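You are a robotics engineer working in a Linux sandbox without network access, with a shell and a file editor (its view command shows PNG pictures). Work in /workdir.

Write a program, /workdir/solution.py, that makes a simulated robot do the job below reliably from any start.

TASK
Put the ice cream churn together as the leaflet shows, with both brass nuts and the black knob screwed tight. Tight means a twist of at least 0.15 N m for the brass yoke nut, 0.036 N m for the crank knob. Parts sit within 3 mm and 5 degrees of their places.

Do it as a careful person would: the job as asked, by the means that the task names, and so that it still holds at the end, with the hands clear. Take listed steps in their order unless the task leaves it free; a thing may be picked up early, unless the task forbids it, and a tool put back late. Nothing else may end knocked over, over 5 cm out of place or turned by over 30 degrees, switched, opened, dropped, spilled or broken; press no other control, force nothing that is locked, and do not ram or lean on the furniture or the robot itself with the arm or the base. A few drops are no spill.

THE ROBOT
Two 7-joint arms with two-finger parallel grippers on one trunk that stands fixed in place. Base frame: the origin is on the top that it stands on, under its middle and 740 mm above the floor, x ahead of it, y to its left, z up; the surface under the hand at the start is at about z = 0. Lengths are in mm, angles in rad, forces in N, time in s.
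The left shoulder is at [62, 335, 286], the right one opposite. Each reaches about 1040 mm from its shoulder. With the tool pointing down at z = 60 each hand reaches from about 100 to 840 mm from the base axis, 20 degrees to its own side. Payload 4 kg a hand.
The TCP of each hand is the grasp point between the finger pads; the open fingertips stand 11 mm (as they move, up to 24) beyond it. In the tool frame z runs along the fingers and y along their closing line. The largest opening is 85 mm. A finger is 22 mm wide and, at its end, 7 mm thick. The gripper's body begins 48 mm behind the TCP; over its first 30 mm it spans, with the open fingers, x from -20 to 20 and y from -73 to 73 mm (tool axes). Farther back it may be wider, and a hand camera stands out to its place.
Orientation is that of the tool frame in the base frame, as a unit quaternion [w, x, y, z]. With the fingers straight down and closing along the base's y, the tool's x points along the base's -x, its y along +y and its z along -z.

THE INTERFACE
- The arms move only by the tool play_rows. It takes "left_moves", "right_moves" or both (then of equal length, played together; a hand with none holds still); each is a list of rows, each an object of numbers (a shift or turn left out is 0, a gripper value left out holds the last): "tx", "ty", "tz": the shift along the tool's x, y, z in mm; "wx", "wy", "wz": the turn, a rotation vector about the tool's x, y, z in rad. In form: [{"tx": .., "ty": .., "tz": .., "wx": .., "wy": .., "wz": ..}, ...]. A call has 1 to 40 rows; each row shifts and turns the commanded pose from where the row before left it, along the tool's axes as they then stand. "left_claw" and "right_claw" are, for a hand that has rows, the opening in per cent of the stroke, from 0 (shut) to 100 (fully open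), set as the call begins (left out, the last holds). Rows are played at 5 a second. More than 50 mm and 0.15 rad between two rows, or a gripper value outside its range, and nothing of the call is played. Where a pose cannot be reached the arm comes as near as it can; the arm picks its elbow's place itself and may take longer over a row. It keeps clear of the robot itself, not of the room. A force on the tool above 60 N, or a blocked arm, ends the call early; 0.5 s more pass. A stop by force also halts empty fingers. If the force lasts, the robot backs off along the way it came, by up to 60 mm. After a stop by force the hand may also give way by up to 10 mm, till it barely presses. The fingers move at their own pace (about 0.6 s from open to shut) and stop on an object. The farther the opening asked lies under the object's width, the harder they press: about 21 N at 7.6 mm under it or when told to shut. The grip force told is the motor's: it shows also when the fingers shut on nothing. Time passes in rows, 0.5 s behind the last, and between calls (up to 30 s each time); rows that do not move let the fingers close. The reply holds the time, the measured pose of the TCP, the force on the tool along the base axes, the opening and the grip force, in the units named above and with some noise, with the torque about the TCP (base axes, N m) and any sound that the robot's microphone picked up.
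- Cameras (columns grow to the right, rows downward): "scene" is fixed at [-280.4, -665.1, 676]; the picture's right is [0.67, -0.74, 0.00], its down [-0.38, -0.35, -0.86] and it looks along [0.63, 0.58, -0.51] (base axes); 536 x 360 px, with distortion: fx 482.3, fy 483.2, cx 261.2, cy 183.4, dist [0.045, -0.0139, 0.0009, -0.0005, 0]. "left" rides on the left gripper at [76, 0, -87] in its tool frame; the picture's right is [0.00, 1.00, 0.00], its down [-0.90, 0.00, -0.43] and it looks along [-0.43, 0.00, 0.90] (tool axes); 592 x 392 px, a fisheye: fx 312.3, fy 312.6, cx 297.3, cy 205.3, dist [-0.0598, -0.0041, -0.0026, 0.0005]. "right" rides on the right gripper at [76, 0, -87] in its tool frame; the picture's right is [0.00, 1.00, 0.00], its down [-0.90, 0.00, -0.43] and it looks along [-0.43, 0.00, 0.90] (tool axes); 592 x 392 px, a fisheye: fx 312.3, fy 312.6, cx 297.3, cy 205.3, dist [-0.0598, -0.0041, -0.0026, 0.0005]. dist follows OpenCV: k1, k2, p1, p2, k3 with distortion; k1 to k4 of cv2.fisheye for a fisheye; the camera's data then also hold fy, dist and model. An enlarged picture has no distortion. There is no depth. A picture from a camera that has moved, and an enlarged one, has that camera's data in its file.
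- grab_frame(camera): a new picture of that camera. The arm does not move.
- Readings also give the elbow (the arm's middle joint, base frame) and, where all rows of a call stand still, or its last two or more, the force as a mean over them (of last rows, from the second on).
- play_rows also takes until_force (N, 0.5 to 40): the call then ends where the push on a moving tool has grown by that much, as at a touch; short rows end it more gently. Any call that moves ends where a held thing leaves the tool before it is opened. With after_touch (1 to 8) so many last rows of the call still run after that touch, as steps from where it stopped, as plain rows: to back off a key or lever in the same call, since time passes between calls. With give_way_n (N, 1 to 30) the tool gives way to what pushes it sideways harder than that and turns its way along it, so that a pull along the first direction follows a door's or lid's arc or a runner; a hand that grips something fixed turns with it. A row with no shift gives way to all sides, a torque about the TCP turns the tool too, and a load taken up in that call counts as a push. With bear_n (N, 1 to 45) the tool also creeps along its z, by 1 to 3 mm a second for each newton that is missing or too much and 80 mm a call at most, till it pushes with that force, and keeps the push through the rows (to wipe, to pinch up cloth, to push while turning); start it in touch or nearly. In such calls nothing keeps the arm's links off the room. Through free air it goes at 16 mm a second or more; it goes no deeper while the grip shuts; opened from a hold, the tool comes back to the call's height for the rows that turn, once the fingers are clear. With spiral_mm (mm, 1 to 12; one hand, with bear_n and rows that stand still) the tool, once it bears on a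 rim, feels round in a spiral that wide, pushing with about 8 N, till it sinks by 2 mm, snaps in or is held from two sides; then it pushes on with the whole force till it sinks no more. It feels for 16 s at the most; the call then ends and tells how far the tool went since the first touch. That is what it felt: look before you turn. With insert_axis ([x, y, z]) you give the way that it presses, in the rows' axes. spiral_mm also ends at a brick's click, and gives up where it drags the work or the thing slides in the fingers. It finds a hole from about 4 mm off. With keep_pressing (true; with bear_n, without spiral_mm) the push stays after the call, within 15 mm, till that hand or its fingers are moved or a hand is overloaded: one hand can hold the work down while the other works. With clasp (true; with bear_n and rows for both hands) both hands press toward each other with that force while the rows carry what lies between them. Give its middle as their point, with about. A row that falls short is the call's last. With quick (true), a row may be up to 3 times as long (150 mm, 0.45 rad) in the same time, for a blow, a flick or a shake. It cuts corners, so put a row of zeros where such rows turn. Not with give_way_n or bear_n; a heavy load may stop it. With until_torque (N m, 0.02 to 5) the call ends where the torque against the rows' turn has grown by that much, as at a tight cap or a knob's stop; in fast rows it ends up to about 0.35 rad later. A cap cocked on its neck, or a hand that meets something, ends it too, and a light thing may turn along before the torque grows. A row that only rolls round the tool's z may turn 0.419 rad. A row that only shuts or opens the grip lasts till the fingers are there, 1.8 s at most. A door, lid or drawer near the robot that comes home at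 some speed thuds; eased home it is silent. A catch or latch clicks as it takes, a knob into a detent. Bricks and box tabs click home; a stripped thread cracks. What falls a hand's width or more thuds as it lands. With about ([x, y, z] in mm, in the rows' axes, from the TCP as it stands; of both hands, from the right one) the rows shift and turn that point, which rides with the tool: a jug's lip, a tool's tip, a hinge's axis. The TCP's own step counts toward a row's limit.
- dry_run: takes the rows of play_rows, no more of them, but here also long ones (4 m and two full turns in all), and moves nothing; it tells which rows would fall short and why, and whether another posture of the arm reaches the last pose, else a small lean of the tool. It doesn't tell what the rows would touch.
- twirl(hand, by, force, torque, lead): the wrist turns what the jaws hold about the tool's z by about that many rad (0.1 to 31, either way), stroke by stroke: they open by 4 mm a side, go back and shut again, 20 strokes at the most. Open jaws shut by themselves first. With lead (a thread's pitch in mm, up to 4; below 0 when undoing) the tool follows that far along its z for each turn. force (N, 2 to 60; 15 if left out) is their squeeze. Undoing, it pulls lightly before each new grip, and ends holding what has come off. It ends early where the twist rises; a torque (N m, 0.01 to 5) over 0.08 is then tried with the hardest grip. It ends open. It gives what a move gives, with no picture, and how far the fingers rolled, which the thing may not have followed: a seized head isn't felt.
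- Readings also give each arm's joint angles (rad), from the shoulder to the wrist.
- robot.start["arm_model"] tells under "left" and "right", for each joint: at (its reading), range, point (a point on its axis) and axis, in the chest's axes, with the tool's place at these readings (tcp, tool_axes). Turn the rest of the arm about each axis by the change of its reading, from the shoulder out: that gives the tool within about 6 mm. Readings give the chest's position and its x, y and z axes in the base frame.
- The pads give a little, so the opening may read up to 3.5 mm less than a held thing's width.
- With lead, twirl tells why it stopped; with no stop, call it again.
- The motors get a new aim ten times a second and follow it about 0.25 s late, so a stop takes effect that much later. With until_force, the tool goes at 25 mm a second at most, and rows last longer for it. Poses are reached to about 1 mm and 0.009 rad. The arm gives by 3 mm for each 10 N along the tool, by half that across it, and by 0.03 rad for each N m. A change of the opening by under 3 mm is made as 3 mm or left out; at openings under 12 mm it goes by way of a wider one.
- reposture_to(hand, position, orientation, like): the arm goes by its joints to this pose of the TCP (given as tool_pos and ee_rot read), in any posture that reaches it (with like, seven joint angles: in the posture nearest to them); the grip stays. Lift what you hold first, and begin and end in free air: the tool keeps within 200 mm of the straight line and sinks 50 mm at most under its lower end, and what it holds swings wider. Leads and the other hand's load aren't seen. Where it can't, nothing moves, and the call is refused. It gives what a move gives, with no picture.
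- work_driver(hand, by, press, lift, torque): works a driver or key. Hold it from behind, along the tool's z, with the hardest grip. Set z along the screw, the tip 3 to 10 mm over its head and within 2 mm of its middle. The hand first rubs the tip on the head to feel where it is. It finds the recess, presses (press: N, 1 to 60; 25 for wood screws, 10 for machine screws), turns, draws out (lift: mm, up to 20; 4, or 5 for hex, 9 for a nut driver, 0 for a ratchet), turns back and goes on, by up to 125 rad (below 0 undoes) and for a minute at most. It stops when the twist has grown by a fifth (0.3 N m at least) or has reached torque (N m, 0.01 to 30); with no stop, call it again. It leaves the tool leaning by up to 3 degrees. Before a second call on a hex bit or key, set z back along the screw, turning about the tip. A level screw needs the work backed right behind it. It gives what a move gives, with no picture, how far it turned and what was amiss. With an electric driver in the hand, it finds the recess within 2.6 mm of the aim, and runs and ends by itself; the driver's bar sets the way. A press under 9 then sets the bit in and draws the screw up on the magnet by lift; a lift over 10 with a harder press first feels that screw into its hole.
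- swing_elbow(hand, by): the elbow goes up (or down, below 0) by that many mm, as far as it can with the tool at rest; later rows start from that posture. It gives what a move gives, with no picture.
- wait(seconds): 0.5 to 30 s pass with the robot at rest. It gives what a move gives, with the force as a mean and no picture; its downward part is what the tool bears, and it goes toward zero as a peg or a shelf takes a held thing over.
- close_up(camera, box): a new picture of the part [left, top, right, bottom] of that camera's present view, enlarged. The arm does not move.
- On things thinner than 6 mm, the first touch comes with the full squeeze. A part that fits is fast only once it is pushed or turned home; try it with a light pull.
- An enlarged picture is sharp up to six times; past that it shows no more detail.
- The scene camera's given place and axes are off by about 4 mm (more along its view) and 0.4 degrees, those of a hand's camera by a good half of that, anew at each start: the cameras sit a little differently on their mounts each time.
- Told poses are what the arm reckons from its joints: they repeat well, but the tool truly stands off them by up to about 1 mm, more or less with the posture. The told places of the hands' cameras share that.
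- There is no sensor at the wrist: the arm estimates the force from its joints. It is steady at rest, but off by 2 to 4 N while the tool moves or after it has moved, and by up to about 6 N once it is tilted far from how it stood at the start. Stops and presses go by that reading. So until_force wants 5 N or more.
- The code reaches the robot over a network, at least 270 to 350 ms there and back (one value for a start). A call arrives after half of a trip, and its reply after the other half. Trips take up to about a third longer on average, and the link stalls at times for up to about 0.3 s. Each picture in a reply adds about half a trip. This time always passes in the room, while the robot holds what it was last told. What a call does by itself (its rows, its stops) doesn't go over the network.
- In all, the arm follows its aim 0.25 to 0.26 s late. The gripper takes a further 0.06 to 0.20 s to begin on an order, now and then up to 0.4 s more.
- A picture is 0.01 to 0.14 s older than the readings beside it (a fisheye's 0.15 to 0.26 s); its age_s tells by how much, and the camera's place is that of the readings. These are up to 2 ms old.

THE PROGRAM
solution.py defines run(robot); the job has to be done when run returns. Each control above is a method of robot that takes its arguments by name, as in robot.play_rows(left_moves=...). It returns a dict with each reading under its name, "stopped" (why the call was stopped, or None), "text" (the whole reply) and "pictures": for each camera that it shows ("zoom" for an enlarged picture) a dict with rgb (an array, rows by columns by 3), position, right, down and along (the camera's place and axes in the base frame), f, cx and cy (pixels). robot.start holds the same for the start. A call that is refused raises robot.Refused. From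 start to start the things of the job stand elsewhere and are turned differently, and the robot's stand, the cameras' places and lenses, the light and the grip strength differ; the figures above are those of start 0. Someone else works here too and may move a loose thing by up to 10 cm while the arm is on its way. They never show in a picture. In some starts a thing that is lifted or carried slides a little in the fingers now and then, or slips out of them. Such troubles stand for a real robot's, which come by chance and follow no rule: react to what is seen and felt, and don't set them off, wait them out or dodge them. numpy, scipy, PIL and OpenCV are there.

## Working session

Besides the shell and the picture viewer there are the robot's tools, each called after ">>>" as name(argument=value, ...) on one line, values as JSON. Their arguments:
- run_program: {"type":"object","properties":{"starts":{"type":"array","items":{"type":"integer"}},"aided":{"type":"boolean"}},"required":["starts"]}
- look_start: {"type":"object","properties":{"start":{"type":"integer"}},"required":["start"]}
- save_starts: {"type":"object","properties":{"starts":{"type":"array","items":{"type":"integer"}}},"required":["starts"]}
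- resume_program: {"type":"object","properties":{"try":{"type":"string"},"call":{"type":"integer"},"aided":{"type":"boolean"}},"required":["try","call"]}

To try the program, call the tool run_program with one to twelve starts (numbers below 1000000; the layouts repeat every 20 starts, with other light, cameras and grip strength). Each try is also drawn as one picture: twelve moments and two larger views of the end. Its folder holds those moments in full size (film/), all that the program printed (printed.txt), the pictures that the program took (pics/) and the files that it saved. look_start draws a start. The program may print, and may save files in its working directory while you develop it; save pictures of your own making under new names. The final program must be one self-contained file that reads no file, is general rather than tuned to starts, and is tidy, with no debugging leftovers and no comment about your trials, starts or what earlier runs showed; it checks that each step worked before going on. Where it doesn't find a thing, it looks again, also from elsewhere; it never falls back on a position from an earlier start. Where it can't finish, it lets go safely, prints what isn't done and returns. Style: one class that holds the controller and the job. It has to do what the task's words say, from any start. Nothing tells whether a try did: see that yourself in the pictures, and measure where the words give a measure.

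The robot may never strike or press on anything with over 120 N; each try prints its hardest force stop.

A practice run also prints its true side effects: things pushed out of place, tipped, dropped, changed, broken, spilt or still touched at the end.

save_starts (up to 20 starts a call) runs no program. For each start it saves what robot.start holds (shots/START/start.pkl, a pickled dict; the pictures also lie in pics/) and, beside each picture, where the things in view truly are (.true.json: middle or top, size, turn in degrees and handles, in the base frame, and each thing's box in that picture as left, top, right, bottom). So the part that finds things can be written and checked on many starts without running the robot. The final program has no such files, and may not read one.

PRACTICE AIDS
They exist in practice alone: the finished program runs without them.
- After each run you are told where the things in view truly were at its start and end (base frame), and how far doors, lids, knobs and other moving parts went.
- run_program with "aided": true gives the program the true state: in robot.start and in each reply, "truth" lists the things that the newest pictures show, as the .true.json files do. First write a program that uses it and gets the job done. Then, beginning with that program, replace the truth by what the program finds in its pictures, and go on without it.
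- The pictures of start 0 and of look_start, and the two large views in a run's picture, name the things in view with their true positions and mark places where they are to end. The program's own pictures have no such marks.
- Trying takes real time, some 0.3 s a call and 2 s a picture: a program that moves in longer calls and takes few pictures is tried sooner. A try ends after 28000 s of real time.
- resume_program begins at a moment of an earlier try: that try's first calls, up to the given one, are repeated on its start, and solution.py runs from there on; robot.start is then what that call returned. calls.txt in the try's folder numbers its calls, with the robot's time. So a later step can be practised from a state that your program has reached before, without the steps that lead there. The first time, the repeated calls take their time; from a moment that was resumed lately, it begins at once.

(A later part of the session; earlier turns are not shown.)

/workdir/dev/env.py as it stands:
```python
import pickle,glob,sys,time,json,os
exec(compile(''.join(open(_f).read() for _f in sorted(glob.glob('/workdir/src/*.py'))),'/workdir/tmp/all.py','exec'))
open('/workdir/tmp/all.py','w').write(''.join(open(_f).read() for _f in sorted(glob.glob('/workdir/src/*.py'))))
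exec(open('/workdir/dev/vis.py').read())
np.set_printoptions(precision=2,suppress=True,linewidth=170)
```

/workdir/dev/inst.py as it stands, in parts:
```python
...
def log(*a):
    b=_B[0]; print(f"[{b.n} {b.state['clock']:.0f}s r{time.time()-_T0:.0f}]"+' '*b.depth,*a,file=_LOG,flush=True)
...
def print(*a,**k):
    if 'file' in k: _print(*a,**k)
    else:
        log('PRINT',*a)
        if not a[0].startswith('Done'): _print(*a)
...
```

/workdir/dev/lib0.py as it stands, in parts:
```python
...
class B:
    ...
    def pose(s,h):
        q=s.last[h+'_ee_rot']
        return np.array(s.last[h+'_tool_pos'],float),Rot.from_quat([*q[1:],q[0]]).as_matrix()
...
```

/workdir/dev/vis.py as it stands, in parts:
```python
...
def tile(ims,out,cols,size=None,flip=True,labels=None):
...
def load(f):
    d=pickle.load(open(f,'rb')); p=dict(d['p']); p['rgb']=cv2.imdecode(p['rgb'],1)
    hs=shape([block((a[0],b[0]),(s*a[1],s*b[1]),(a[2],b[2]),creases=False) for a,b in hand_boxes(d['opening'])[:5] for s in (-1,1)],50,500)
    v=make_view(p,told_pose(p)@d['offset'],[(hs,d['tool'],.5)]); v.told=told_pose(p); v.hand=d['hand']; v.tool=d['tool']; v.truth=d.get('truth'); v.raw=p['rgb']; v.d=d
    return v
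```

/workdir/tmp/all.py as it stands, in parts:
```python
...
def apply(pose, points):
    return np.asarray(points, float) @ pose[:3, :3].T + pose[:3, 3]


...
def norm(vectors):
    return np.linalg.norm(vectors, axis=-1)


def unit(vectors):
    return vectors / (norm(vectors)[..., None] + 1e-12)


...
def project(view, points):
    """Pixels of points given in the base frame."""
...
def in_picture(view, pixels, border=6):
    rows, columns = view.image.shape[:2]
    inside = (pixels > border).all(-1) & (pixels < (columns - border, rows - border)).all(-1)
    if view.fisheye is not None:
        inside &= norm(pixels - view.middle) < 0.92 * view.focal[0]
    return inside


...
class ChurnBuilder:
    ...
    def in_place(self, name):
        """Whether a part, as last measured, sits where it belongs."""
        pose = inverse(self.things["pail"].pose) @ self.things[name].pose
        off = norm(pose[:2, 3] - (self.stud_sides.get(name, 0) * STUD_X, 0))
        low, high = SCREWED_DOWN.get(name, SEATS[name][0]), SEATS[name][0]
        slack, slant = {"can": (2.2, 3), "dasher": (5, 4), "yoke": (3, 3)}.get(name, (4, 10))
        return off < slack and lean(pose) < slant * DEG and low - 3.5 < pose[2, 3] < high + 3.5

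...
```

```bash
cd /workdir; cut -c1-210 runs/025_start5/log.txt | head -170
```

```text
[0 0s r1] STEP 1 set_up ()
[0 0s r1] set_up
[0 0s r1]  survey
[53 80s r40]   search pail (307.6,60.4,-0.7 l0.1 h91) 0.67 err[ 2.6 -2.7 -0.7] ttilt0 tyaw91.0
[53 80s r43]   search leaflet (522.0,58.3,0.5 l0.1 h-0) 0.83 err[ 3.8 -2.2 -0.6] ttilt0 tyaw-90.0
[53 80s r43]  take_stock -> gone ['pail', 'leaflet']
[87 142s r74]   search leaflet (521.2,60.2,0.2 l0.1 h0) 0.90 err[ 2.7  0.4 -0.6] ttilt0 tyaw-90.0
[87 142s r76]   search basket (480.9,541.7,-0.3 l0.0 h0) 0.69 err[ 0.9  4.7 31.7] ttilt0 tyaw0.0
[87 142s r78]   search first board (355.5,-175.0,-1.3 l0.0 h-0) 0.97 
[87 142s r81]   search second board (368.9,292.4,-1.8 l0.0 h177) 0.95 
[87 142s r89]   search yoke (357.3,-235.2,8.8 l0.4 h-0) 1.06 err[ 0.4 -0.3 -0.7] ttilt0 tyaw0.0
[87 142s r91]   search can (461.0,371.3,8.4 l0.3 h-2) 1.09 err[ 0.8  1.2 -0.6] ttilt0 tyaw-22.0
[87 142s r104]   search dasher (468.7,262.3,9.2 l0.3 h7) 0.75 err[ 1.4  0.1 -0.3] ttilt0 tyaw97.0
[87 142s r107]   search cover (300.9,319.8,8.7 l0.2 h-1) 1.22 err[ 0.9  0.8 -0.3] ttilt0 tyaw-169.0
[87 142s r117]   search crank (457.4,-184.2,7.9 l0.2 h88) 0.92 err[ 0.3  0.1 -1. ] ttilt0 tyaw88.0
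[87 142s r120]   search knob (266.0,-86.2,7.7 l2.7 h1) 1.06 err[-0.3 -0.1 -1.8] ttilt0 tyaw55.0
[87 142s r122]   search first nut (364.3,-76.9,8.6 l3.8 h0) 0.93 err[-0.2  0.8 -0.9] ttilt0 tyaw53.0
[87 142s r125]   search second nut (294.2,255.6,8.9 l2.6 h-1) 0.92 err[ 0.4  1.3 -0.6] ttilt0 tyaw-10.0
[87 142s r125]  take_stock -> gone ['leaflet', 'basket', 'first board', 'second board', 'yoke', 'can', 'dasher', 'cover', 'crank', 'knob', 'first nut', 'second nut']
[87 142s r125] PRINT Done: find the parts.
[87 142s r125] STEP 2 mount ('can',)
[87 142s r125] locate can
[104 200s r147]  measure -> can (461.0,370.8,9.1 l0.2 h-0) 0.78 err[0.8 0.7 0.1] ttilt0 tyaw-22.0
[104 200s r147] in_place -> can False (305.8,-160.4,9.1 l0.1 h-91)
[104 200s r147] pick can
[107 208s r150]  reach left (460.7,370.5,147.3 l179.8 h-93) pitch 0 direct True open 74 w 58
[112 214s r154] pick -> True w 58.0 ag 0.90
[112 214s r154] insert can
[116 224s r161]  reach left (305.2,62.4,266.6 l179.9 h-92)
[123 232s r166]  sight_seat -> (306.4,62.7,14.1 l0.2 h91) [306.4  62.7  14.1] [('0.86', '(306.4,62.7,0.1 l0.2 h91)')]
[125 233s r168]  look_in_hand -> change 1.5 score 0.87 tries 1 (306.7,62.0,163.6 l0.3 h2) err[0.5 0.1 0.6] ttilt0 tyaw-21.0 w 58.0
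[127 241s r173]  !! insert the left arm stopped short: out of reach
[127 241s r173]     best agreement 0.87
[127 241s r173] PRINT Setback: the left arm stopped short: out of reach.
[127 241s r173] insert can
[131 249s r178]  reach left (306.2,61.7,267.3 l179.9 h-93)
[138 256s r184]  sight_seat -> (306.1,62.9,13.9 l0.2 h91) [306.1  62.9  13.9] [('0.86', '(306.2,62.9,-0.1 l0.2 h91)')]
[140 258s r185]  look_in_hand -> change 1.5 score 0.87 tries 1 (306.6,64.0,162.8 l0.6 h2) err[0.3 0.5 0.7] ttilt1 tyaw-15.0 w 56.8
[142 267s r190]  stopped play_rows stopped in row 5 (left hand): the force on the tool changed by as much as was asked; the commanded pose now lies on the row's line, as far along as the tool got {'until_force'
[143 268s r191]  let_go can (306.9,62.9,14.2 l0.3 h1) F [0.6, 0.4, 1.0]
[145 271s r192] locate can
[161 292s r205]  measure -> can (306.9,62.8,14.1 l0.1 h1) 0.82 err[ 0.9 -0.2  0.1] ttilt0 tyaw-16.0
[161 292s r205] in_place -> can True (-0.0,-0.5,14.1 l0.1 h-90)
[161 292s r205] PRINT Done: mount the can.
[161 292s r205] STEP 3 mount ('dasher',)
[161 292s r205] locate dasher
[176 317s r219]  measure -> dasher (468.2,262.1,9.0 l0.1 h7) 0.60 err[ 1.1 -0.  -0.5] ttilt0 tyaw97.0
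[176 317s r219] in_place -> dasher False (196.3,-165.4,9.0 l0.1 h-84)
[176 317s r219] pick dasher
[179 324s r222]  reach left (468.0,261.9,188.9 l179.9 h-87) pitch 0 direct True open 25 w 8.9
[184 330s r225] pick -> True w 8.7 ag 0.71
[184 330s r225] insert dasher
[188 338s r230]  reach left (306.9,62.7,308.8 l180.0 h-92)
[195 346s r236]  sight_seat -> (306.7,62.9,18.0 l0.0 h1) [306.7  62.9  18. ] [('0.85', '(306.8,63.0,13.8 l0.1 h1)')]
[197 347s r238]  look_in_hand -> change 3.3 score 0.63 tries 6 (307.8,63.8,162.5 l0.6 h1) err[ 0.8  1.7 -2. ] ttilt0 tyaw91.0 w 8.7
[199 356s r243]  stopped play_rows stopped in row 5 (left hand): the force on the tool changed by as much as was asked; the commanded pose now lies on the row's line, as far along as the tool got {'until_force'
[200 358s r244]  let_go dasher (308.0,62.4,16.1 l0.0 h1) F [0.4, 0.6, 2.3]
[202 360s r245] locate dasher
[218 381s r257]  measure -> dasher (307.3,61.4,17.8 l0.1 h1) 0.59 err[ 0.2  0.4 -0.7] ttilt0 tyaw92.0
[218 381s r257] in_place -> dasher True (-1.4,-1.1,17.8 l0.1 h-90)
[218 381s r257] PRINT Done: mount the dasher.
[218 381s r257] STEP 4 mount ('cover',)
[218 381s r257] locate cover
[233 407s r270]  measure -> cover (300.9,319.9,9.0 l0.1 h-1) 0.80 err[0.9 0.9 0. ] ttilt0 tyaw-169.0
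[233 407s r270] in_place -> cover False (257.2,0.7,9.0 l0.1 h-92)
[233 407s r270] pick cover
[236 420s r276]  reach left (314.7,322.4,81.7 l165.0 h-170) pitch 15 direct True open 40 w 24
[241 427s r278] pick -> True w 23.9 ag 0.90
[241 427s r278] insert cover
[243 429s r279]  stopped play_rows stopped in row 5 (left hand): the held thing left the tool; the commanded pose is now the measured one {}
[244 430s r280]  !! insert the cover slipped out of the fingers
[244 430s r280] PRINT Setback: the cover slipped out of the fingers.
[244 430s r280] locate cover
[244 430s r280]  survey
[297 503s r322]   search cover (301.7,308.0,8.7 l0.2 h-1) 1.23 err[ 0.7  0.9 -0.3] ttilt0 tyaw-171.0
[297 503s r322]  take_stock -> gone ['cover']
[312 533s r335]  measure -> cover (301.0,307.5,9.0 l0.0 h-1) 0.73 err[0.  0.5 0. ] ttilt0 tyaw-171.0
[312 533s r335] in_place -> cover False (244.8,0.9,9.0 l0.0 h-92)
[312 533s r335] pick cover
[315 547s r340]  reach left (314.7,310.6,81.7 l165.0 h-167) pitch 15 direct True open 40 w 24
[320 553s r343] pick -> True w 23.9 ag 0.89
[320 553s r343] insert cover
[324 562s r348]  reach left (311.5,64.2,241.9 l165.0 h-165)
[331 569s r353]  sight_seat -> (306.1,62.5,116.0 l0.0 h2) [306.6  61.4 182.7] [('0.82', '(306.1,62.5,13.6 l0.0 h2)'), ('0.58', '(306.4,61.5,17.7 l0.1 h3)')]
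[333 570s r355]  look_in_hand -> change 0.6 score 0.81 tries 1 (308.1,60.3,202.6 l0.2 h2) err[ 0.1  0.3 -1.4] ttilt0 tyaw-171.0 w 23.6
[335 576s r358]  stopped play_rows stopped in row 3 (left hand): the force on the tool changed by as much as was asked; the commanded pose now lies on the row's line, as far along as the tool got {'until_force'
[337 595s r372]  play_rows left joints allow a turn about the tool's z of: [2.269, -6.283] | the left tool went since the first touch: [-2.5, 1.0, -5.4]
[337 595s r372]  let_go cover (305.8,61.1,113.6 l0.7 h3) F [1.0, 0.1, 4.0]
[339 598s r375] locate cover
[355 625s r391]  measure -> cover (306.5,61.9,115.5 l0.0 h1) 0.83 err[ 0.5 -0.1 -0.5] ttilt0 tyaw-179.0
[355 625s r391] in_place -> cover True (-0.9,-1.0,115.5 l0.0 h-90)
[355 625s r391] PRINT Done: mount the cover.
[355 625s r391] STEP 5 mount ('yoke',)
[355 625s r391] locate yoke
[372 653s r403]  measure -> yoke (357.4,-234.6,9.0 l0.0 h-0) 0.73 err[ 0.4  0.4 -0.5] ttilt0 tyaw0.0
[372 653s r403] in_place -> yoke False (-298.3,-46.8,9.0 l0.0 h-91)
[372 653s r403] pick yoke
[375 666s r408]  reach right (357.4,-234.6,79.1 l180.0 h-0) pitch 0 direct True open 66 w 49.5
[380 673s r411] pick -> True w 49.2 ag 0.82
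[380 673s r411] insert yoke
[384 683s r417]  reach right (305.5,62.8,219.1 l180.0 h-89)
[391 692s r423]  sight_seat -> (305.3,62.3,123.7 l0.0 h91) [307.   60.7 183.2] [('0.80', '(305.4,62.2,-0.3 l0.0 h91)'), ('0.42', '(306.8,61.0,18.2 l0.1 h3)')]
[393 693s r425]  look_in_hand -> change 2.9 score 0.71 tries 1 (303.9,59.5,182.5 l0.2 h-89) err[-0.1 -0.4 -1. ] ttilt0 tyaw-89.0 w 49.2
[395 698s r428]  stopped play_rows stopped in row 3 (right hand): the force on the tool changed by as much as was asked; the commanded pose now lies on the row's line, as far along as the tool go {'until_force'
[396 700s r429]  let_go yoke (303.7,61.3,123.0 l0.4 h-89) F [1.2, -1.3, -6.0]
[398 702s r430] locate yoke
[414 727s r442]  measure -> yoke (304.5,61.2,123.9 l0.0 h-89) 0.71 err[ 0.5 -0.8 -0.6] ttilt0 tyaw-89.0
[414 727s r442] in_place -> yoke True (-1.1,1.0,123.9 l0.0 h-180)
[414 727s r442] PRINT Done: mount the yoke.
[414 727s r442] STEP 6 tighten ('first nut',)
[414 727s r442] locate first nut
[429 753s r455]  measure -> first nut (365.1,-78.0,9.0 l0.0 h-0) 0.66 err[ 0.1  0.  -0.5] ttilt0 tyaw53.0
[429 753s r455] in_place -> first nut False (-141.2,-57.4,9.0 l0.0 h-91)
[429 753s r455] pick first nut
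[432 764s r459]  reach right (368.1,-91.1,69.5 l165.0 h-77) pitch -15 direct True open 43 w 27.2
[437 771s r462] pick -> True w 26.4 ag 0.71
[437 771s r462] insert first nut
[441 778s r466]  reach right (306.7,-30.2,190.7 l165.0 h-91)
[448 785s r471]  sight_seat -> (306.6,-25.7,136.0 l0.0 h91) [306.6 -25.7 136. ] [('0.62', '(306.6,-25.7,0.1 l0.0 h0)')]
[450 787s r473]  look_in_hand -> change 2.0 score 0.77 tries 1 (308.8,-25.5,163.5 l0.5 h-15) err[-0.1 -0.5  0. ] ttilt1 tyaw40.0 w 26.4
[452 790s r475]  stopped play_rows stopped in row 2 (right hand): the force on the tool changed by as much as was asked; the commanded pose now lies on the row's line, as far along as the tool go {'until_force'
[454 797s r480]  stopped play_rows stopped in row 2 (right hand): it sank and bears again, or is held from two sides; the commanded pose is now the measured one {'bear_n': 6, 'spiral_mm': 3, 'insert_axis': [0.2
[454 797s r480]  play_rows right joints allow a turn about the tool's z of: [2.094, -4.712] | the right tool went since the first touch: [-2.2, 0.7, -8.0] | stopped in row 2 (right hand): it sank and bears agai
[455 798s r481]  let_go first nut (306.4,-26.2,136.3 l0.1 h-14) F [-0.2, 0.6, -3.4]
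[457 801s r482] locate first nut
[473 826s r494]  measure -> first nut (306.2,-25.9,136.1 l0.0 h-14) 0.63 err[ 0.2  0.1 -0.4] ttilt0 tyaw42.0
[473 826s r494] in_place -> first nut True (-88.3,0.3,136.1 l0.0 h-105)
[473 826s r494] tighten_nut first nut
[473 826s r494]  spin_down first nut 47
[474 826s r495]   dry right hand would fall short: row 7, 8, 9, 10, 11, 12 (row 7: joint 6, 7 at its end (1 is at the shoulder); short by 1.0 mm and 0.367 rad; another posture of the arm reaches the last pose)
[475 826s r495]   dry right hand would fall short: row 15, 16, 17 (row 15: joint 3, 7 at its end (1 is at the shoulder); short by 2.0 mm and 0.314 rad; another posture of the arm reaches the last pose)
[478 844s r500]    reposture_to 
[479 844s r500]   swing -> True
[481 850s r502]   reach right (306.2,-25.9,182.5 l180.0 h-120)
[482 851s r503]   stopped play_rows stopped in row 1 (right hand): the force on the tool changed by as much as was asked; the commanded pose now lies on the row's line, as far along as the tool go {'until_force
[486 866s r513]   stopped play_rows stopped in row 1 (right hand): the force on the tool changed by as much as was asked; the commanded pose now lies on the row's line, as far along as the tool go {'until_force
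[490 881s r522]   stopped play_rows stopped in row 1 (right hand): the force on the tool changed by as much as was asked; the commanded pose now lies on the row's line, as far along as the tool go {'until_force
[494 896s r532]   stopped play_rows stopped in row 1 (right hand): the force on the tool changed by as much as was asked; the commanded pose now lies on the row's line, as far along as the tool go {'until_force
[498 911s r542]   stopped play_rows stopped in row 1 (right hand): the force on the tool changed by as much as was asked; the commanded pose now lies on the row's line, as far along as the tool go {'until_force
[502 926s r552]   stopped play_rows stopped in row 1 (right hand): the force on the tool changed by as much as was asked; the commanded pose now lies on the row's line, as far along as the tool go {'until_force
[506 941s r564]   stopped play_rows stopped in row 1 (right hand): the force on the tool changed by as much as was asked; the commanded pose now lies on the row's line, as far along as the tool go {'until_force
[510 957s r579]   stopped play_rows stopped in row 1 (right hand): the force on the tool changed by as much as was asked; the commanded pose now lies on the row's line, as far along as the tool go {'until_force
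[514 972s r592]   stopped play_rows stopped in row 1 (right hand): the force on the tool changed by as much as was asked; the commanded pose now lies on the row's line, as far along as the tool go {'until_force
[518 987s r605]   stopped play_rows stopped in row 1 (right hand): the force on the tool changed by as much as was asked; the commanded pose now lies on the row's line, as far along as the tool go {'until_force
[525 1009s r621]  reach right (306.2,-25.9,158.8 l180.0 h-74)
[527 1022s r628]  stopped twirl the twist at the wrist rose to the torque asked for {'hand': 'right', 'by': 0.5, 'torque': 0.25, 'lead': 1}
[527 1022s r628]  twirl fingers rolled: 0.035 | strokes: 2 | stopped: the twist at the wrist rose to the torque asked for
[530 1025s r630] locate first nut
[546 1046s r641]  measure -> first nut (305.5,-26.6,129.2 l0.0 h-14) 0.63 err[ 0.5 -0.6 -0.3] ttilt0 tyaw18.0
[546 1046s r641] in_place -> first nut True (-88.3,0.2,129.2 l0.0 h-104)
[546 1046s r641] PRINT Done: screw on the first nut.
[546 1046s r641] STEP 7 tighten ('second nut',)
[546 1046s r641] locate second nut
[563 1078s r656]  measure -> second nut (294.4,254.2,9.0 l0.0 h0) 0.56 err[ 0.4  0.2 -0.5] ttilt0 tyaw-10.0
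[563 1078s r656] in_place -> second nut False (192.5,10.6,9.0 l0.0 h-90)
[563 1078s r656] pick second nut
[566 1091s r660]  reach left (307.6,251.6,69.5 l165.0 h-11) pitch -15 direct True open 43 w 27.2
[571 1098s r664] pick -> True w 26.8 ag 0.70
[571 1098s r664] insert second nut
[575 1108s r669]  reach left (304.4,145.6,190.7 l165.0 h-101)
[582 1115s r674]  sight_seat -> (304.7,150.0,136.0 l0.0 h90) [304.7 150.  136. ] [('0.61', '(304.7,150.0,-0.7 l0.0 h0)')]
[584 1116s r675]  look_in_hand -> change 1.9 score 0.78 tries 1 (302.2,145.7,164.0 l0.2 h-90) err[ 0.2 -0.4  0.5] ttilt0 tyaw-95.0 w 26.8
[586 1120s r677]  stopped play_rows stopped in row 2 (left hand): the force on the tool changed by as much as was asked; the commanded pose now lies on the row's line, as far along as the tool got {'until_force
[588 1127s r682]  stopped play_rows stopped in row 2 (left hand): it sank and bears again, or is held from two sides; the commanded pose is now the measured one {'bear_n': 6, 'spiral_mm': 3, 'insert_axis': [0.2
[588 1127s r682]  play_rows left joints allow a turn about the tool's z of: [3.491, -3.84] | the left tool went since the first touch: [2.2, 2.9, -8.0] | stopped in row 2 (left hand): it sank and bears again, o
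[589 1128s r683]  let_go second nut (304.8,149.5,135.9 l0.4 h-90) F [0.7, -0.7, 0.5]
[591 1131s r684] locate second nut
[607 1156s r696]  measure -> second nut (304.9,149.7,135.8 l0.0 h-90) 0.65 err[ 0.9 -0.3 -0.7] ttilt0 tyaw-94.0
[607 1156s r696] in_place -> second nut True (88.2,0.1,135.8 l0.0 h180)
[607 1156s r696] tighten_nut second nut
```

View /workdir/runs/025_start5/film.png

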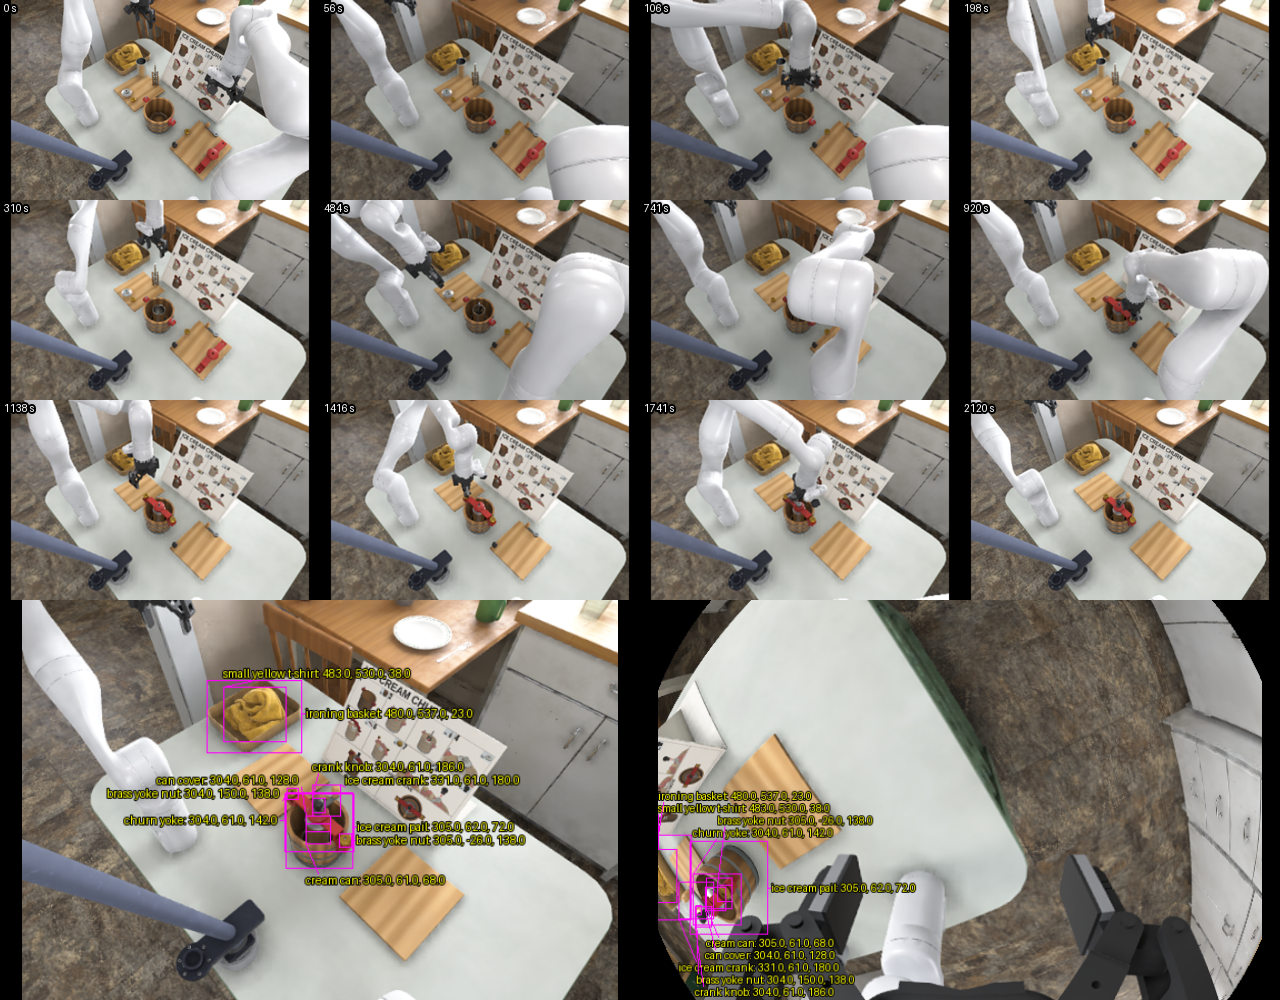

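```bash
cd /workdir; cat > dev/lg.sh <<'E'
#!/bin/bash
# compact log view: lg.sh run [from-call [to-call]]
awk -v a=${2:-0} -v b=${3:-99999} '{n=substr($1,2)+0} n>=a && n<=b' /workdir/runs/$1/log.txt | grep -v "PRINT Done\|stopped twirl\|in_place.*False (-\?[0-9][0-9][0-9]\|stopped play_rows.*as much as was asked\|stopped play_rows.*it sank" | sed -e 's/ r[0-9]*\]/]/; s/ hand would fall short: row [0-9, ]*/ /; s/ (1 is at the shoulder)//; s/play_rows .* joints allow[^|]*| /spiral /; s/the commanded pose.*//; s/ ttilt/ t/; s/ tyaw/ y/' | cut -c1-${W:-170}
E
chmod +x dev/lg.sh; dev/lg.sh 025_start5 690; sed -n 125,129p runs/025_start5/calls.txt; grep -h "dry\|!!\|still_there\|spiral\|went since" runs/025_start[24]/log.txt | cut -c1-150 | head -40
```

```text
[691 1444s]  twirl fingers rolled: 0.175 | strokes: 2 | stopped: the twist at the wrist rose to the torque asked for
[694 1448s] locate second nut
[710 1470s]  measure -> second nut (304.8,150.0,130.2 l0.0 h-89) 0.65 err[-0.2  0.   0.7] t0 y-118.0
[710 1470s] in_place -> second nut True (88.1,-0.1,130.2 l0.0 h-179)
[710 1470s] STEP 8 mount ('crank',)
[710 1470s] locate crank
[727 1502s]  measure -> crank (457.7,-184.1,9.2 l0.9 h88) 0.65 err[0.5 0.3 0.2] t0 y88.0
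[727 1502s] pick crank
[730 1514s]  reach right (456.8,-184.0,69.5 l179.1 h-92) pitch 0 direct True open 40 w 23.6
[735 1520s] pick -> True w 23.9 ag 0.61
[735 1520s] insert crank
[737 1522s]  stopped play_rows stopped in row 4 (right hand): the held thing left the tool; 
[738 1524s]  !! insert the crank slipped out of the fingers
[738 1524s] PRINT Setback: the crank slipped out of the fingers.
[738 1524s] locate crank
[738 1524s]  survey
[789 1582s]   search crank (458.3,-183.8,8.9 l0.3 h89) 0.87 err[ 0.9 -0.5  0.1] t0 y89.0
[789 1582s]  take_stock -> gone ['crank']
[806 1625s]  measure -> crank (458.2,-183.2,9.0 l0.0 h89) 0.63 err[0.7 0.2 0. ] t0 y89.0
[806 1625s] pick crank
[809 1637s]  reach right (458.3,-183.2,69.4 l180.0 h-91) pitch 0 direct True open 40 w 23.6
[814 1644s] pick -> True w 23.9 ag 0.65
[814 1644s] insert crank
[818 1651s]  reach right (307.0,60.7,228.4 l180.0 h-87)
[825 1658s]  sight_seat -> (304.7,60.3,159.0 l0.0 h-3) [304.7  60.3 159. ] [('0.67', '(304.8,61.5,18.3 l0.4 h-3)')]
[827 1660s]  look_in_hand -> change 5.5 score 0.59 tries 21 (306.7,60.7,203.2 l4.4 h93) err[-0.5 -0.4  0. ] t4 y92.0 w 23.9
[830 1664s]  look_in_hand -> change 0.5 score 0.65 tries 1 (304.6,59.9,198.1 l0.7 h87) err[ 0.3 -0.8  0.1] t0 y87.0 w 23.9
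[833 1670s]  let_go crank (303.9,60.5,159.3 l0.1 h87) F [-1.6, -2.2, -2.6]
[835 1672s] locate crank
[853 1697s]  measure -> crank (305.0,60.8,159.7 l3.0 h87) 0.65 err[ 0.4  0.2 -0.8] t3 y87.0
[853 1697s] in_place -> crank True (-1.3,0.1,159.7 l3.0 h-3)
[853 1697s] STEP 9 tighten ('knob',)
[853 1697s] locate knob
[868 1717s]  measure -> knob (267.5,-86.3,9.0 l0.0 h2) 0.61 err[ 0.5 -0.3 -0.5] t0 y55.0
[868 1717s] pick knob
[871 1728s]  reach left (266.6,-98.7,76.0 l165.0 h-94) pitch -15 direct True open 42 w 25.6
[876 1734s] pick -> True w 25.6 ag 0.77
[876 1734s] insert knob
[880 1741s]  reach left (304.2,57.0,236.2 l165.0 h-99)
[887 1748s]  sight_seat -> (304.9,61.0,175.3 l0.0 h-8) [304.9  61.  175.3] [('0.58', '(304.8,62.1,18.3 l0.4 h-8)')]
[889 1749s]  look_in_hand -> change 2.1 score 0.70 tries 1 (303.1,61.4,202.7 l1.8 h-3) err[-0.  -0.  -0.8] t0 y51.0 w 25.6
[893 1760s]  spiral the left tool went since the first touch: [1.3, 2.2, -7.9] | stopped in row 2 (left hand): it sank and bears again, or is held from two sides; 
[894 1761s]  let_go knob (304.9,62.5,174.3 l0.2 h-8) F [0.7, 0.9, 2.3]
[896 1764s] locate knob
[911 1783s]  measure -> knob (305.1,61.8,175.1 l0.1 h-8) 0.82 err[ 0.1 -0.2 -0.4] t1 y46.0
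[911 1783s] in_place -> knob True (-0.3,0.1,175.1 l0.1 h-99)
[911 1783s] tighten_knob
[914 1791s]  reach left (377.8,134.5,199.5 l105.0 h-135)
[918 1801s]  reach right (305.1,61.8,210.2 l180.0 h-30)
[919 1866s]  TRUTH moved ice cream crank [306.0, 91.0, 180.0] -> [314.0, 87.0, 180.0] tilt 4
[919 1866s]  twirl fingers rolled: 14.661 | strokes: 6
[920 1927s]  twirl fingers rolled: 12.566 | strokes: 5
[921 1988s]  twirl fingers rolled: 12.566 | strokes: 5
[922 2015s]  twirl fingers rolled: 2.199 | strokes: 3 | stopped: the twist at the wrist rose to the torque asked for
[923 2027s]  twirl fingers rolled: 0.035 | strokes: 2 | stopped: the twist at the wrist rose to the torque asked for
[929 2036s] locate knob
[945 2057s]  measure -> knob (303.4,61.5,170.8 l0.0 h-8) 0.83 err[ 0.4 -0.5 -0.7] t0 y146.0
[945 2057s] in_place -> knob True (-0.7,1.3,170.8 l0.0 h-99)
[945 2057s] STEP 10 set_crank ()
[945 2057s] set_crank
[945 2057s]  locate crank
[960 2077s]   measure -> crank (303.2,61.2,158.7 l0.1 h67) 0.66 err[-0.1 -0.6 -0.3] t0 y67.0
[963 2085s]  reach left (303.4,61.5,207.9 l180.0 h-90)
[965 2088s]  TRUTH moved ice cream crank [314.0, 87.0, 180.0] -> [331.0, 61.0, 180.0] tilt 0
[967 2091s]  locate crank
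[982 2109s]   measure -> crank (303.7,60.8,158.4 l0.0 h0) 0.69 err[ 0.1 -0.  -0.6] t0 y0.0
[982 2109s] STEP 11 clear_hands ()
[982 2109s] clear_hands
[984 2120s] PRINT The churn is put together.
125 233.5 s close_up
126 234.8 s play_rows
127 241.3 s play_rows
128 241.7 s dry_run
129 244.6 s play_rows
[66 107s r57]  dry left hand would fall short: row 5, 6 (row 5: joint 7 at its end (1 is at the shoulder); short by 2.0 mm and 0.14 rad; another postu
[381 654s r406]   dry left hand would fall short: row 9, 10, 11, 12 (row 9: joint 3, 7 at its end (1 is at the shoulder); short by 2.0 mm and 0.192 ra
[382 654s r406]   dry left hand would fall short: row 7, 8, 9, 10, 11, 12, 13, 14, 21, 22, 23, 24 (row 7: joint 3, 7 at its end (1 is at the shoulder)
[386 659s r408]   dry left hand would fall short: row 7, 8, 9, 10, 11, 12 (row 7: joint 3, 7 at its end (1 is at the shoulder); short by 1.0 mm and 0.
[387 659s r408]   dry left hand would fall short: row 14, 15, 16, 17 (row 14: joint 6, 7 at its end (1 is at the shoulder); short by 4.0 mm and 0.209 
[523 977s r588]   dry right hand would fall short: row 13, 14, 15, 16 (row 13: the arm would meet the robot's body; short by 0.0 mm and 0.593 rad; ano
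[524 977s r589]   dry right hand would fall short: row 10, 11, 12, 13, 14, 15, 16, 17, 18, 19, 20, 21, 22, 23, 24 (row 10: joint 6, 7 at its end (1 is
[581 1193s r723]  dry right hand would fall short: row 6, 7, 8 (row 6: joint 5, 7 at its end (1 is at the shoulder); short by 132.0 mm and 0.052 rad; 
[582 1193s r723]  dry right hand would fall short: row 5, 6, 7, 8, 9, 10, 11, 12, 15, 16, 17 (row 5: joint 5, 7 at its end (1 is at the shoulder); sho
[644 1305s r783]  stopped play_rows stopped in row 2 (left hand): it sank and bears again, or is held from two sides; the commanded pose is now the me
[644 1305s r783]  play_rows left joints allow a turn about the tool's z of: [2.269, -5.236] | the left tool went since the first touch: [-1.4, 0.6, -9
[246 461s r319]  play_rows left joints allow a turn about the tool's z of: [2.793, -4.712] | the left tool went since the first touch: [-0.9, 2.1, -5.
[510 993s r626]   dry right hand would fall short: row 13, 14, 15, 16 (row 13: the arm would meet the robot's body; short by 0.0 mm and 0.524 rad; ano
[511 993s r627]   dry right hand would fall short: row 10, 11, 12, 13, 14, 15, 16, 17, 18, 19, 20, 21, 22, 23, 24 (row 10: joint 6, 7 at its end (1 is
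[605 1259s r798]  dry right hand would fall short: row 18 (row 18: the arm would meet the robot's body; short by 11.0 mm and 0.0 rad; another posture 
[684 1383s r897]  dry right hand would fall short: row 6, 7 (row 6: joint 5, 7 at its end (1 is at the shoulder); short by 117.0 mm and 0.157 rad; ano
[711 1430s r924]  dry right hand would fall short: row 5, 6, 7, 8, 9, 10, 11 (row 5: joint 6, 7 at its end (1 is at the shoulder); short by 64.0 mm an
[712 1430s r925]  dry right hand would fall short: row 4, 5, 6, 7, 8, 9, 10, 11, 12, 14, 15, 16, 17, 18, 19, 20, 21 (row 4: joint 6, 7 at its end (1 i
[726 1803s r1246]  dry right hand would fall short: row 5, 6, 7 (row 5: joint 5, 7 at its end (1 is at the shoulder); short by 43.0 mm and 0.017 rad; 
[727 1803s r1247]  dry right hand would fall short: row 4, 5, 6, 7, 8, 9, 10, 11, 15, 16, 17 (row 4: joint 5, 7 at its end (1 is at the shoulder); sho
```

```bash
cd /workdir; grep -h "twirl " runs/025_start[245]/log.txt | grep rolled | cut -c1-140 | grep -v "1[24]\.[56]"; for d in runs/015* runs/016*; do echo $d; grep -v "^left_\|^right_\|^chest" $d/printed.txt | cut -c1-200 | head -40; done
```

```text
[438 846s r518]  twirl head pan, tilt: [0.161, 1.122] | fingers rolled: 0.506 | strokes: 1
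[440 854s r522]  twirl head pan, tilt: [0.161, 1.122] | fingers rolled: 0.506 | strokes: 1
[442 868s r530]  twirl head pan, tilt: [0.161, 1.122] | fingers rolled: 0.192 | strokes: 2 | stopped: the twist at the wrist rose to the tor
[575 1175s r712]  twirl head pan, tilt: [0.161, 1.122] | stops so far: 2 | fingers rolled: 0.349 | strokes: 2 | stopped: the twist at the wr
[577 1189s r721]  twirl head pan, tilt: [0.161, 1.122] | stops so far: 2 | fingers rolled: 0.035 | strokes: 2 | stopped: the twist at the wr
[727 1494s r922]  twirl head pan, tilt: [0.161, 1.122] | stops so far: 2 | fingers rolled: 14.312 | strokes: 6
[729 1626s r1038]  twirl head pan, tilt: [0.161, 1.122] | stops so far: 2 | fingers rolled: 15.533 | strokes: 6
[730 1664s r1070]  twirl head pan, tilt: [0.161, 1.122] | stops so far: 2 | fingers rolled: 4.154 | strokes: 4 | stopped: the twist at the w
[731 1676s r1081]  twirl head pan, tilt: [0.161, 1.122] | stops so far: 2 | fingers rolled: 0.035 | strokes: 2 | stopped: the twist at the w
[429 866s r560]  twirl fingers rolled: 0.175 | strokes: 2 | stopped: the twist at the wrist rose to the torque asked for
[562 1190s r760]  twirl stops so far: 3 | fingers rolled: 0.192 | strokes: 2 | stopped: the twist at the wrist rose to the torque asked for
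[718 1520s r988]  twirl stops so far: 3 | fingers rolled: 10.664 | strokes: 7
[719 1586s r1043]  twirl stops so far: 3 | fingers rolled: 8.133 | strokes: 6
[720 1654s r1104]  twirl stops so far: 3 | fingers rolled: 10.228 | strokes: 6
[721 1727s r1170]  twirl stops so far: 3 | fingers rolled: 10.297 | strokes: 6
[722 1787s r1231]  twirl stops so far: 3 | fingers rolled: 8.465 | strokes: 5
[723 1799s r1244]  twirl stops so far: 3 | fingers rolled: 0.035 | strokes: 2 | stopped: the twist at the wrist rose to the torque asked for
[527 1022s r628]  twirl fingers rolled: 0.035 | strokes: 2 | stopped: the twist at the wrist rose to the torque asked for
[661 1345s r837]  twirl fingers rolled: 0.506 | strokes: 1
[663 1352s r843]  twirl fingers rolled: 0.506 | strokes: 1
[665 1360s r850]  twirl fingers rolled: 0.506 | strokes: 1
[667 1367s r856]  twirl fingers rolled: 0.506 | strokes: 1
[691 1444s r917]  twirl fingers rolled: 0.175 | strokes: 2 | stopped: the twist at the wrist rose to the torque asked for
[922 2015s r1479]  twirl fingers rolled: 2.199 | strokes: 3 | stopped: the twist at the wrist rose to the torque asked for
[923 2027s r1498]  twirl fingers rolled: 0.035 | strokes: 2 | stopped: the twist at the wrist rose to the torque asked for
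runs/015_start5
low right t 530.3 p [305.8, -25.2, 161.5] yaw -71 F [0.5, -1.4, -2.0] T [0.28, 0.08, 0.34] w 35.9 g 0.1 J7 0.051 []
g 26.8 [0.06, -0.08, 0.06] ['left_mean force', 'right_mean force']
[(0.06, 0.05, np.float64(0.1)), (0.21, 0.19, np.float64(-0.4)), (0.08, 0.06, np.float64(-0.1)), (0.23, 0.19, np.float64(-0.3)), (0.08, 0.04, np.float64(-0.0)), (0.07, 0.06, np.float64(-0.2))]
 right t 547.5 p [306.5, -25.3, 161.2] yaw -107 F [-0.5, -2.4, -5.3] T [0.46, -0.24, 0.06] w 26.8 g 38.9 J7 -0.489 []
  true nutR {'centre': [306.0, -25.0, 139.0], 'yaw': 156.0, 'tilt': 0, 'foot_top_z': [130.0, 147.0]}
  true pail {'centre': [305.0, 63.0, 72.0], 'yaw': 91.0, 'tilt': 0, 'foot_top_z': [0.0, 144.0]}
g 26.4 [0.43, -0.15, -0.01] ['left_mean force', 'right_mean force']
[(0.11, 0.12, np.float64(0.1)), (0.11, 0.05, np.float64(-0.0)), (0.07, 0.06, np.float64(0.1)), (-0.03, -0.01, np.float64(-0.2)), (0.09, 0.08, np.float64(-0.0)), (0.04, 0.03, np.float64(-0.2))]
 right t 568.1 p [306.2, -24.7, 161.8] yaw -107 F [1.7, 2.5, -1.8] T [-0.03, -0.22, 0.03] w 26.4 g 38.9 J7 -0.485 []
  true nutR {'centre': [306.0, -25.0, 139.0], 'yaw': 119.0, 'tilt': 0, 'foot_top_z': [130.0, 147.0]}
  true pail {'centre': [305.0, 63.0, 72.0], 'yaw': 91.0, 'tilt': 0, 'foot_top_z': [0.0, 144.0]}
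CK tight1 275 571.3
g 26.4 [0.2, 0.09, -0.13] ['left_mean force', 'right_mean force']
[(0.23, 0.21, np.float64(-0.1)), (0.16, 0.14, np.float64(0.1)), (0.14, 0.12, np.float64(-0.0)), (0.17, 0.13, np.float64(-0.1)), (0.04, 0.03, np.float64(0.0)), (0.23, 0.22, np.float64(-0.2))]
 right t 589.1 p [306.1, -25.0, 161.7] yaw -107 F [1.5, -0.9, -4.3] T [0.14, 0.21, 0.22] w 26.4 g 39.0 J7 -0.483 []
  true nutR {'centre': [306.0, -25.0, 139.0], 'yaw': 84.0, 'tilt': 0, 'foot_top_z': [130.0, 147.0]}
  true pail {'centre': [305.0, 63.0, 72.0], 'yaw': 91.0, 'tilt': 0, 'foot_top_z': [0.0, 144.0]}
g 26.8 [0.34, -0.18, 0.2] ['left_mean force', 'right_mean force']
[(0.13, 0.07, np.float64(-0.1)), (-0.07, -0.1, np.float64(-0.4)), (-0.02, -0.05, np.float64(-0.0)), (-0.02, -0.02, np.float64(-0.1)), (-0.1, -0.11, np.float64(-0.0)), (-0.03, -0.04, np.float64(0.0))]
 right t 610.5 p [306.1, -25.2, 161.8] yaw -107 F [0.3, -0.4, -5.3] T [0.01, -0.1, -0.04] w 26.8 g 38.8 J7 -0.487 []
  true nutR {'centre': [306.0, -25.0, 139.0], 'yaw': 49.0, 'tilt': 0, 'foot_top_z': [130.0, 147.0]}
  true pail {'centre': [305.0, 63.0, 72.0], 'yaw': 91.0, 'tilt': 0, 'foot_top_z': [0.0, 144.0]}
CK tight3 309 613.6
g 26.8 [0.14, -0.05, -0.01] ['left_mean force', 'right_mean force']
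[(-0.13, -0.16, np.float64(-0.2)), (-0.02, -0.1, np.float64(-0.0)), (0.21, 0.11, np.float64(-0.1)), (0.27, 0.08, np.float64(0.1)), (0.39, 0.23, np.float64(0.3)), (0.18, 0.2, np.float64(0.2))]
 right t 631.3 p [306.0, -25.2, 161.9] yaw -107 F [0.7, -4.3, -4.7] T [0.37, 0.38, 0.2] w 26.8 g 38.2 J7 -0.48 []
  true nutR {'centre': [306.0, -25.0, 138.0], 'yaw': 21.0, 'tilt': 0, 'foot_top_z': [130.0, 147.0]}
  true pail {'centre': [305.0, 63.0, 72.0], 'yaw': 91.0, 'tilt': 0, 'foot_top_z': [0.0, 144.0]}
g 26.8 [0.53, 0.14, 0.06] ['left_mean force', 'right_mean force']
[(0.17, 0.15, np.float64(-0.0)), (0.03, -0.1, np.float64(0.1)), (0.43, 0.15, np.float64(0.3)), (0.49, 0.21, np.float64(0.4)), (0.57, 0.24, np.float64(0.2)), (0.36, 0.22, np.float64(0.2))]
 right t 651.9 p [305.9, -24.8, 161.4] yaw -107 F [0.8, -0.2, -3.7] T [-0.11, -0.05, 0.22] w 26.8 g 38.6 J7 -0.483 []
  true nutR {'centre': [306.0, -25.0, 138.0], 'yaw': 9.0, 'tilt': 0, 'foot_top_z': [130.0, 147.0]}
  true pail {'centre': [305.0, 63.0, 72.0], 'yaw': 91.0, 'tilt': 0, 'foot_top_z': [0.0, 144.0]}
g 26.4 [-0.02, 0.25, 0.07] ['left_mean force', 'right_mean force']
[(0.38, 0.22, np.float64(0.4)), (0.24, 0.07, np.float64(0.1)), (0.29, 0.26, np.float64(0.1)), (0.27, 0.2, np.float64(0.1)), (0.46, 0.32, np.float64(0.4)), (0.38, 0.32, np.float64(0.2))]
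 right t 672.5 p [306.2, -24.9, 161.4] yaw -107 F [1.2, -1.2, -2.7] T [0.1, 0.05, 0.32] w 26.8 g 38.4 J7 -0.48 []
  true nutR {'centre': [306.0, -25.0, 138.0], 'yaw': 7.0, 'tilt': 0, 'foot_top_z': [130.0, 147.0]}
  true pail {'centre': [305.0, 63.0, 72.0], 'yaw': 90.0, 'tilt': 0, 'foot_top_z': [0.0, 144.0]}
g 26.4 [0.07, 0.21, 0.19] ['left_mean force', 'right_mean force']
[(0.32, 0.25, np.float64(0.2)), (0.29, 0.13, np.float64(0.3)), (0.01, -0.03, np.float64(0.1)), (0.24, 0.13, np.float64(-0.1)), (0.41, 0.39, np.float64(0.3)), (0.46, 0.19, np.float64(0.2))]
runs/016_start5
low right t 615.2 p [306.0, -24.7, 157.0] yaw -74 F [0.0, -0.6, -2.8] T [0.26, 0.08, -0.02] w 35.5 g 0.1 J7 -0.012 []
twirl right t 627.5 p [306.3, -24.9, 157.1] yaw -98 F [-0.3, -1.5, -1.0] T [0.32, -0.05, 0.12] w 40.9 g 0.1 J7 -0.34 ['fingers rolled: 0.192', 'strokes: 2', 'stopped: the twist at the wrist rose to th
  true nutR {'centre': [306.0, -25.0, 138.0], 'yaw': 26.0, 'tilt': 0, 'foot_top_z': [130.0, 147.0]}
  true pail {'centre': [305.0, 63.0, 72.0], 'yaw': 91.0, 'tilt': 0, 'foot_top_z': [0.0, 144.0]}
low right t 629.7 p [305.9, -25.4, 157.8] yaw -74 F [1.7, -0.5, -3.3] T [0.22, 0.06, -0.29] w 35.9 g 0.1 J7 0.003 []
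twirl right t 641.6 p [306.3, -25.9, 157.8] yaw -82 F [1.1, -1.6, -4.9] T [0.32, 0.2, 0.01] w 40.5 g 0.1 J7 -0.096 ['fingers rolled: 0.035', 'strokes: 2', 'stopped: the twist at the wrist rose to the 
  true nutR {'centre': [306.0, -25.0, 138.0], 'yaw': 23.0, 'tilt': 0, 'foot_top_z': [130.0, 147.0]}
  true pail {'centre': [305.0, 63.0, 72.0], 'yaw': 91.0, 'tilt': 0, 'foot_top_z': [0.0, 144.0]}
low right t 643.3 p [306.2, -25.8, 157.9] yaw -74 F [0.7, 0.1, -4.3] T [0.11, 0.1, 0.05] w 36.5 g 0.0 J7 0.017 []
twirl right t 655.2 p [306.2, -25.4, 158.0] yaw -82 F [0.2, -1.8, -2.9] T [0.21, -0.08, -0.05] w 40.5 g 0.2 J7 -0.079 ['fingers rolled: 0.035', 'strokes: 2', 'stopped: the twist at the wrist rose to t
  true nutR {'centre': [306.0, -25.0, 138.0], 'yaw': 23.0, 'tilt': 0, 'foot_top_z': [130.0, 147.0]}
  true pail {'centre': [305.0, 63.0, 72.0], 'yaw': 91.0, 'tilt': 0, 'foot_top_z': [0.0, 144.0]}
low right t 657.0 p [306.4, -25.5, 158.1] yaw -74 F [0.8, 0.1, -4.1] T [0.08, 0.03, 0.14] w 36.5 g 0.0 J7 0.035 []
twirl right t 669.7 p [306.2, -25.4, 157.8] yaw -86 F [1.3, 0.5, -2.9] T [0.0, 0.12, 0.06] w 40.5 g 0.0 J7 -0.122 ['fingers rolled: 0.017', 'strokes: 2', 'stopped: the twist at the wrist rose to the t
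  true nutR {'centre': [306.0, -25.0, 138.0], 'yaw': 19.0, 'tilt': 0, 'foot_top_z': [130.0, 147.0]}
  true pail {'centre': [305.0, 63.0, 72.0], 'yaw': 91.0, 'tilt': 0, 'foot_top_z': [0.0, 144.0]}
low right t 671.6 p [306.2, -25.6, 158.1] yaw -74 F [0.7, 0.0, -2.3] T [0.08, -0.05, 0.19] w 36.5 g 0.1 J7 0.042 []
twirl right t 685.9 p [306.1, -25.2, 157.8] yaw -99 F [0.4, -0.5, -3.9] T [0.12, -0.01, 0.13] w 40.5 g 0.1 J7 -0.304 ['fingers rolled: 0.279', 'strokes: 2', 'stopped: the twist at the wrist rose to th
  true nutR {'centre': [306.0, -25.0, 138.0], 'yaw': 10.0, 'tilt': 0, 'foot_top_z': [130.0, 147.0]}
  true pail {'centre': [305.0, 63.0, 72.0], 'yaw': 91.0, 'tilt': 0, 'foot_top_z': [0.0, 144.0]}
low right t 688.1 p [306.7, -26.1, 157.5] yaw -74 F [-0.1, -0.3, -2.5] T [0.01, -0.13, 0.08] w 36.5 g 0.1 J7 0.059 []
twirl right t 703.2 p [306.1, -26.5, 157.3] yaw -111 F [-0.1, -0.9, -3.6] T [0.22, 0.08, -0.11] w 40.1 g 0.1 J7 -0.33 ['fingers rolled: 0.506', 'strokes: 2']
  true nutR {'centre': [306.0, -26.0, 138.0], 'yaw': 9.0, 'tilt': 0, 'foot_top_z': [130.0, 147.0]}
  true pail {'centre': [305.0, 62.0, 72.0], 'yaw': 91.0, 'tilt': 0, 'foot_top_z': [0.0, 144.0]}
70.93564629554749
```

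```bash
cd /workdir; cat > tmp/t2.py <<'E'
exec(open('/workdir/dev/env.py').read())
ims=[]
for s in (3,6,11):
  P=pickle.load(open(f'tmp/poses{s}.pkl','rb'))['can']; c=apply(P,(0,0,54)); print(s,c,P[:3,2])
  vs=[load(f) for f in sorted(glob.glob(f'runs/024_start{s}/o_can*.pkl'))]
  ws=[load(f) for f in sorted(glob.glob(f'runs/024_start{s}/[sc]_*.pkl'))]
  ws=[w for w in ws if in_picture(w,project(w,c[None]),30)[0]]
  ws.sort(key=lambda w:-abs(unit(w.pose[:3,3]-c)@P[:3,2]))
  for v in vs+ws[:2]:
    u,w=project(v,c[None])[0]; r=int(v.focal[0]*85/norm(v.pose[:3,3]-c))
    im=cv2.getRectSubPix(v.raw,(2*r,2*r),(float(u),float(w)))
    ims.append(cv2.resize(im[...,::-1],(260,260))); print('  ',round(float(unit(v.pose[:3,3]-c)@P[:3,2]),2),end='')
  while len(ims)%5: ims.append(ims[0]*0)
tile(ims,'tmp/v.png',5,260)
E
python3 tmp/t2.py
```

```text
3 [537.35 451.57  27.39] [0.99 0.11 0.01]
   0.13   0.18   -0.04   -0.27   -0.236 [547.42 334.82  28.44] [0.99 0.17 0.  ]
   0.12   0.19   -0.04   -0.31   -0.2611 [538.76 353.64  29.5 ] [0.99 0.14 0.01]
   0.13   0.19   -0.03   -0.29   -0.24
```

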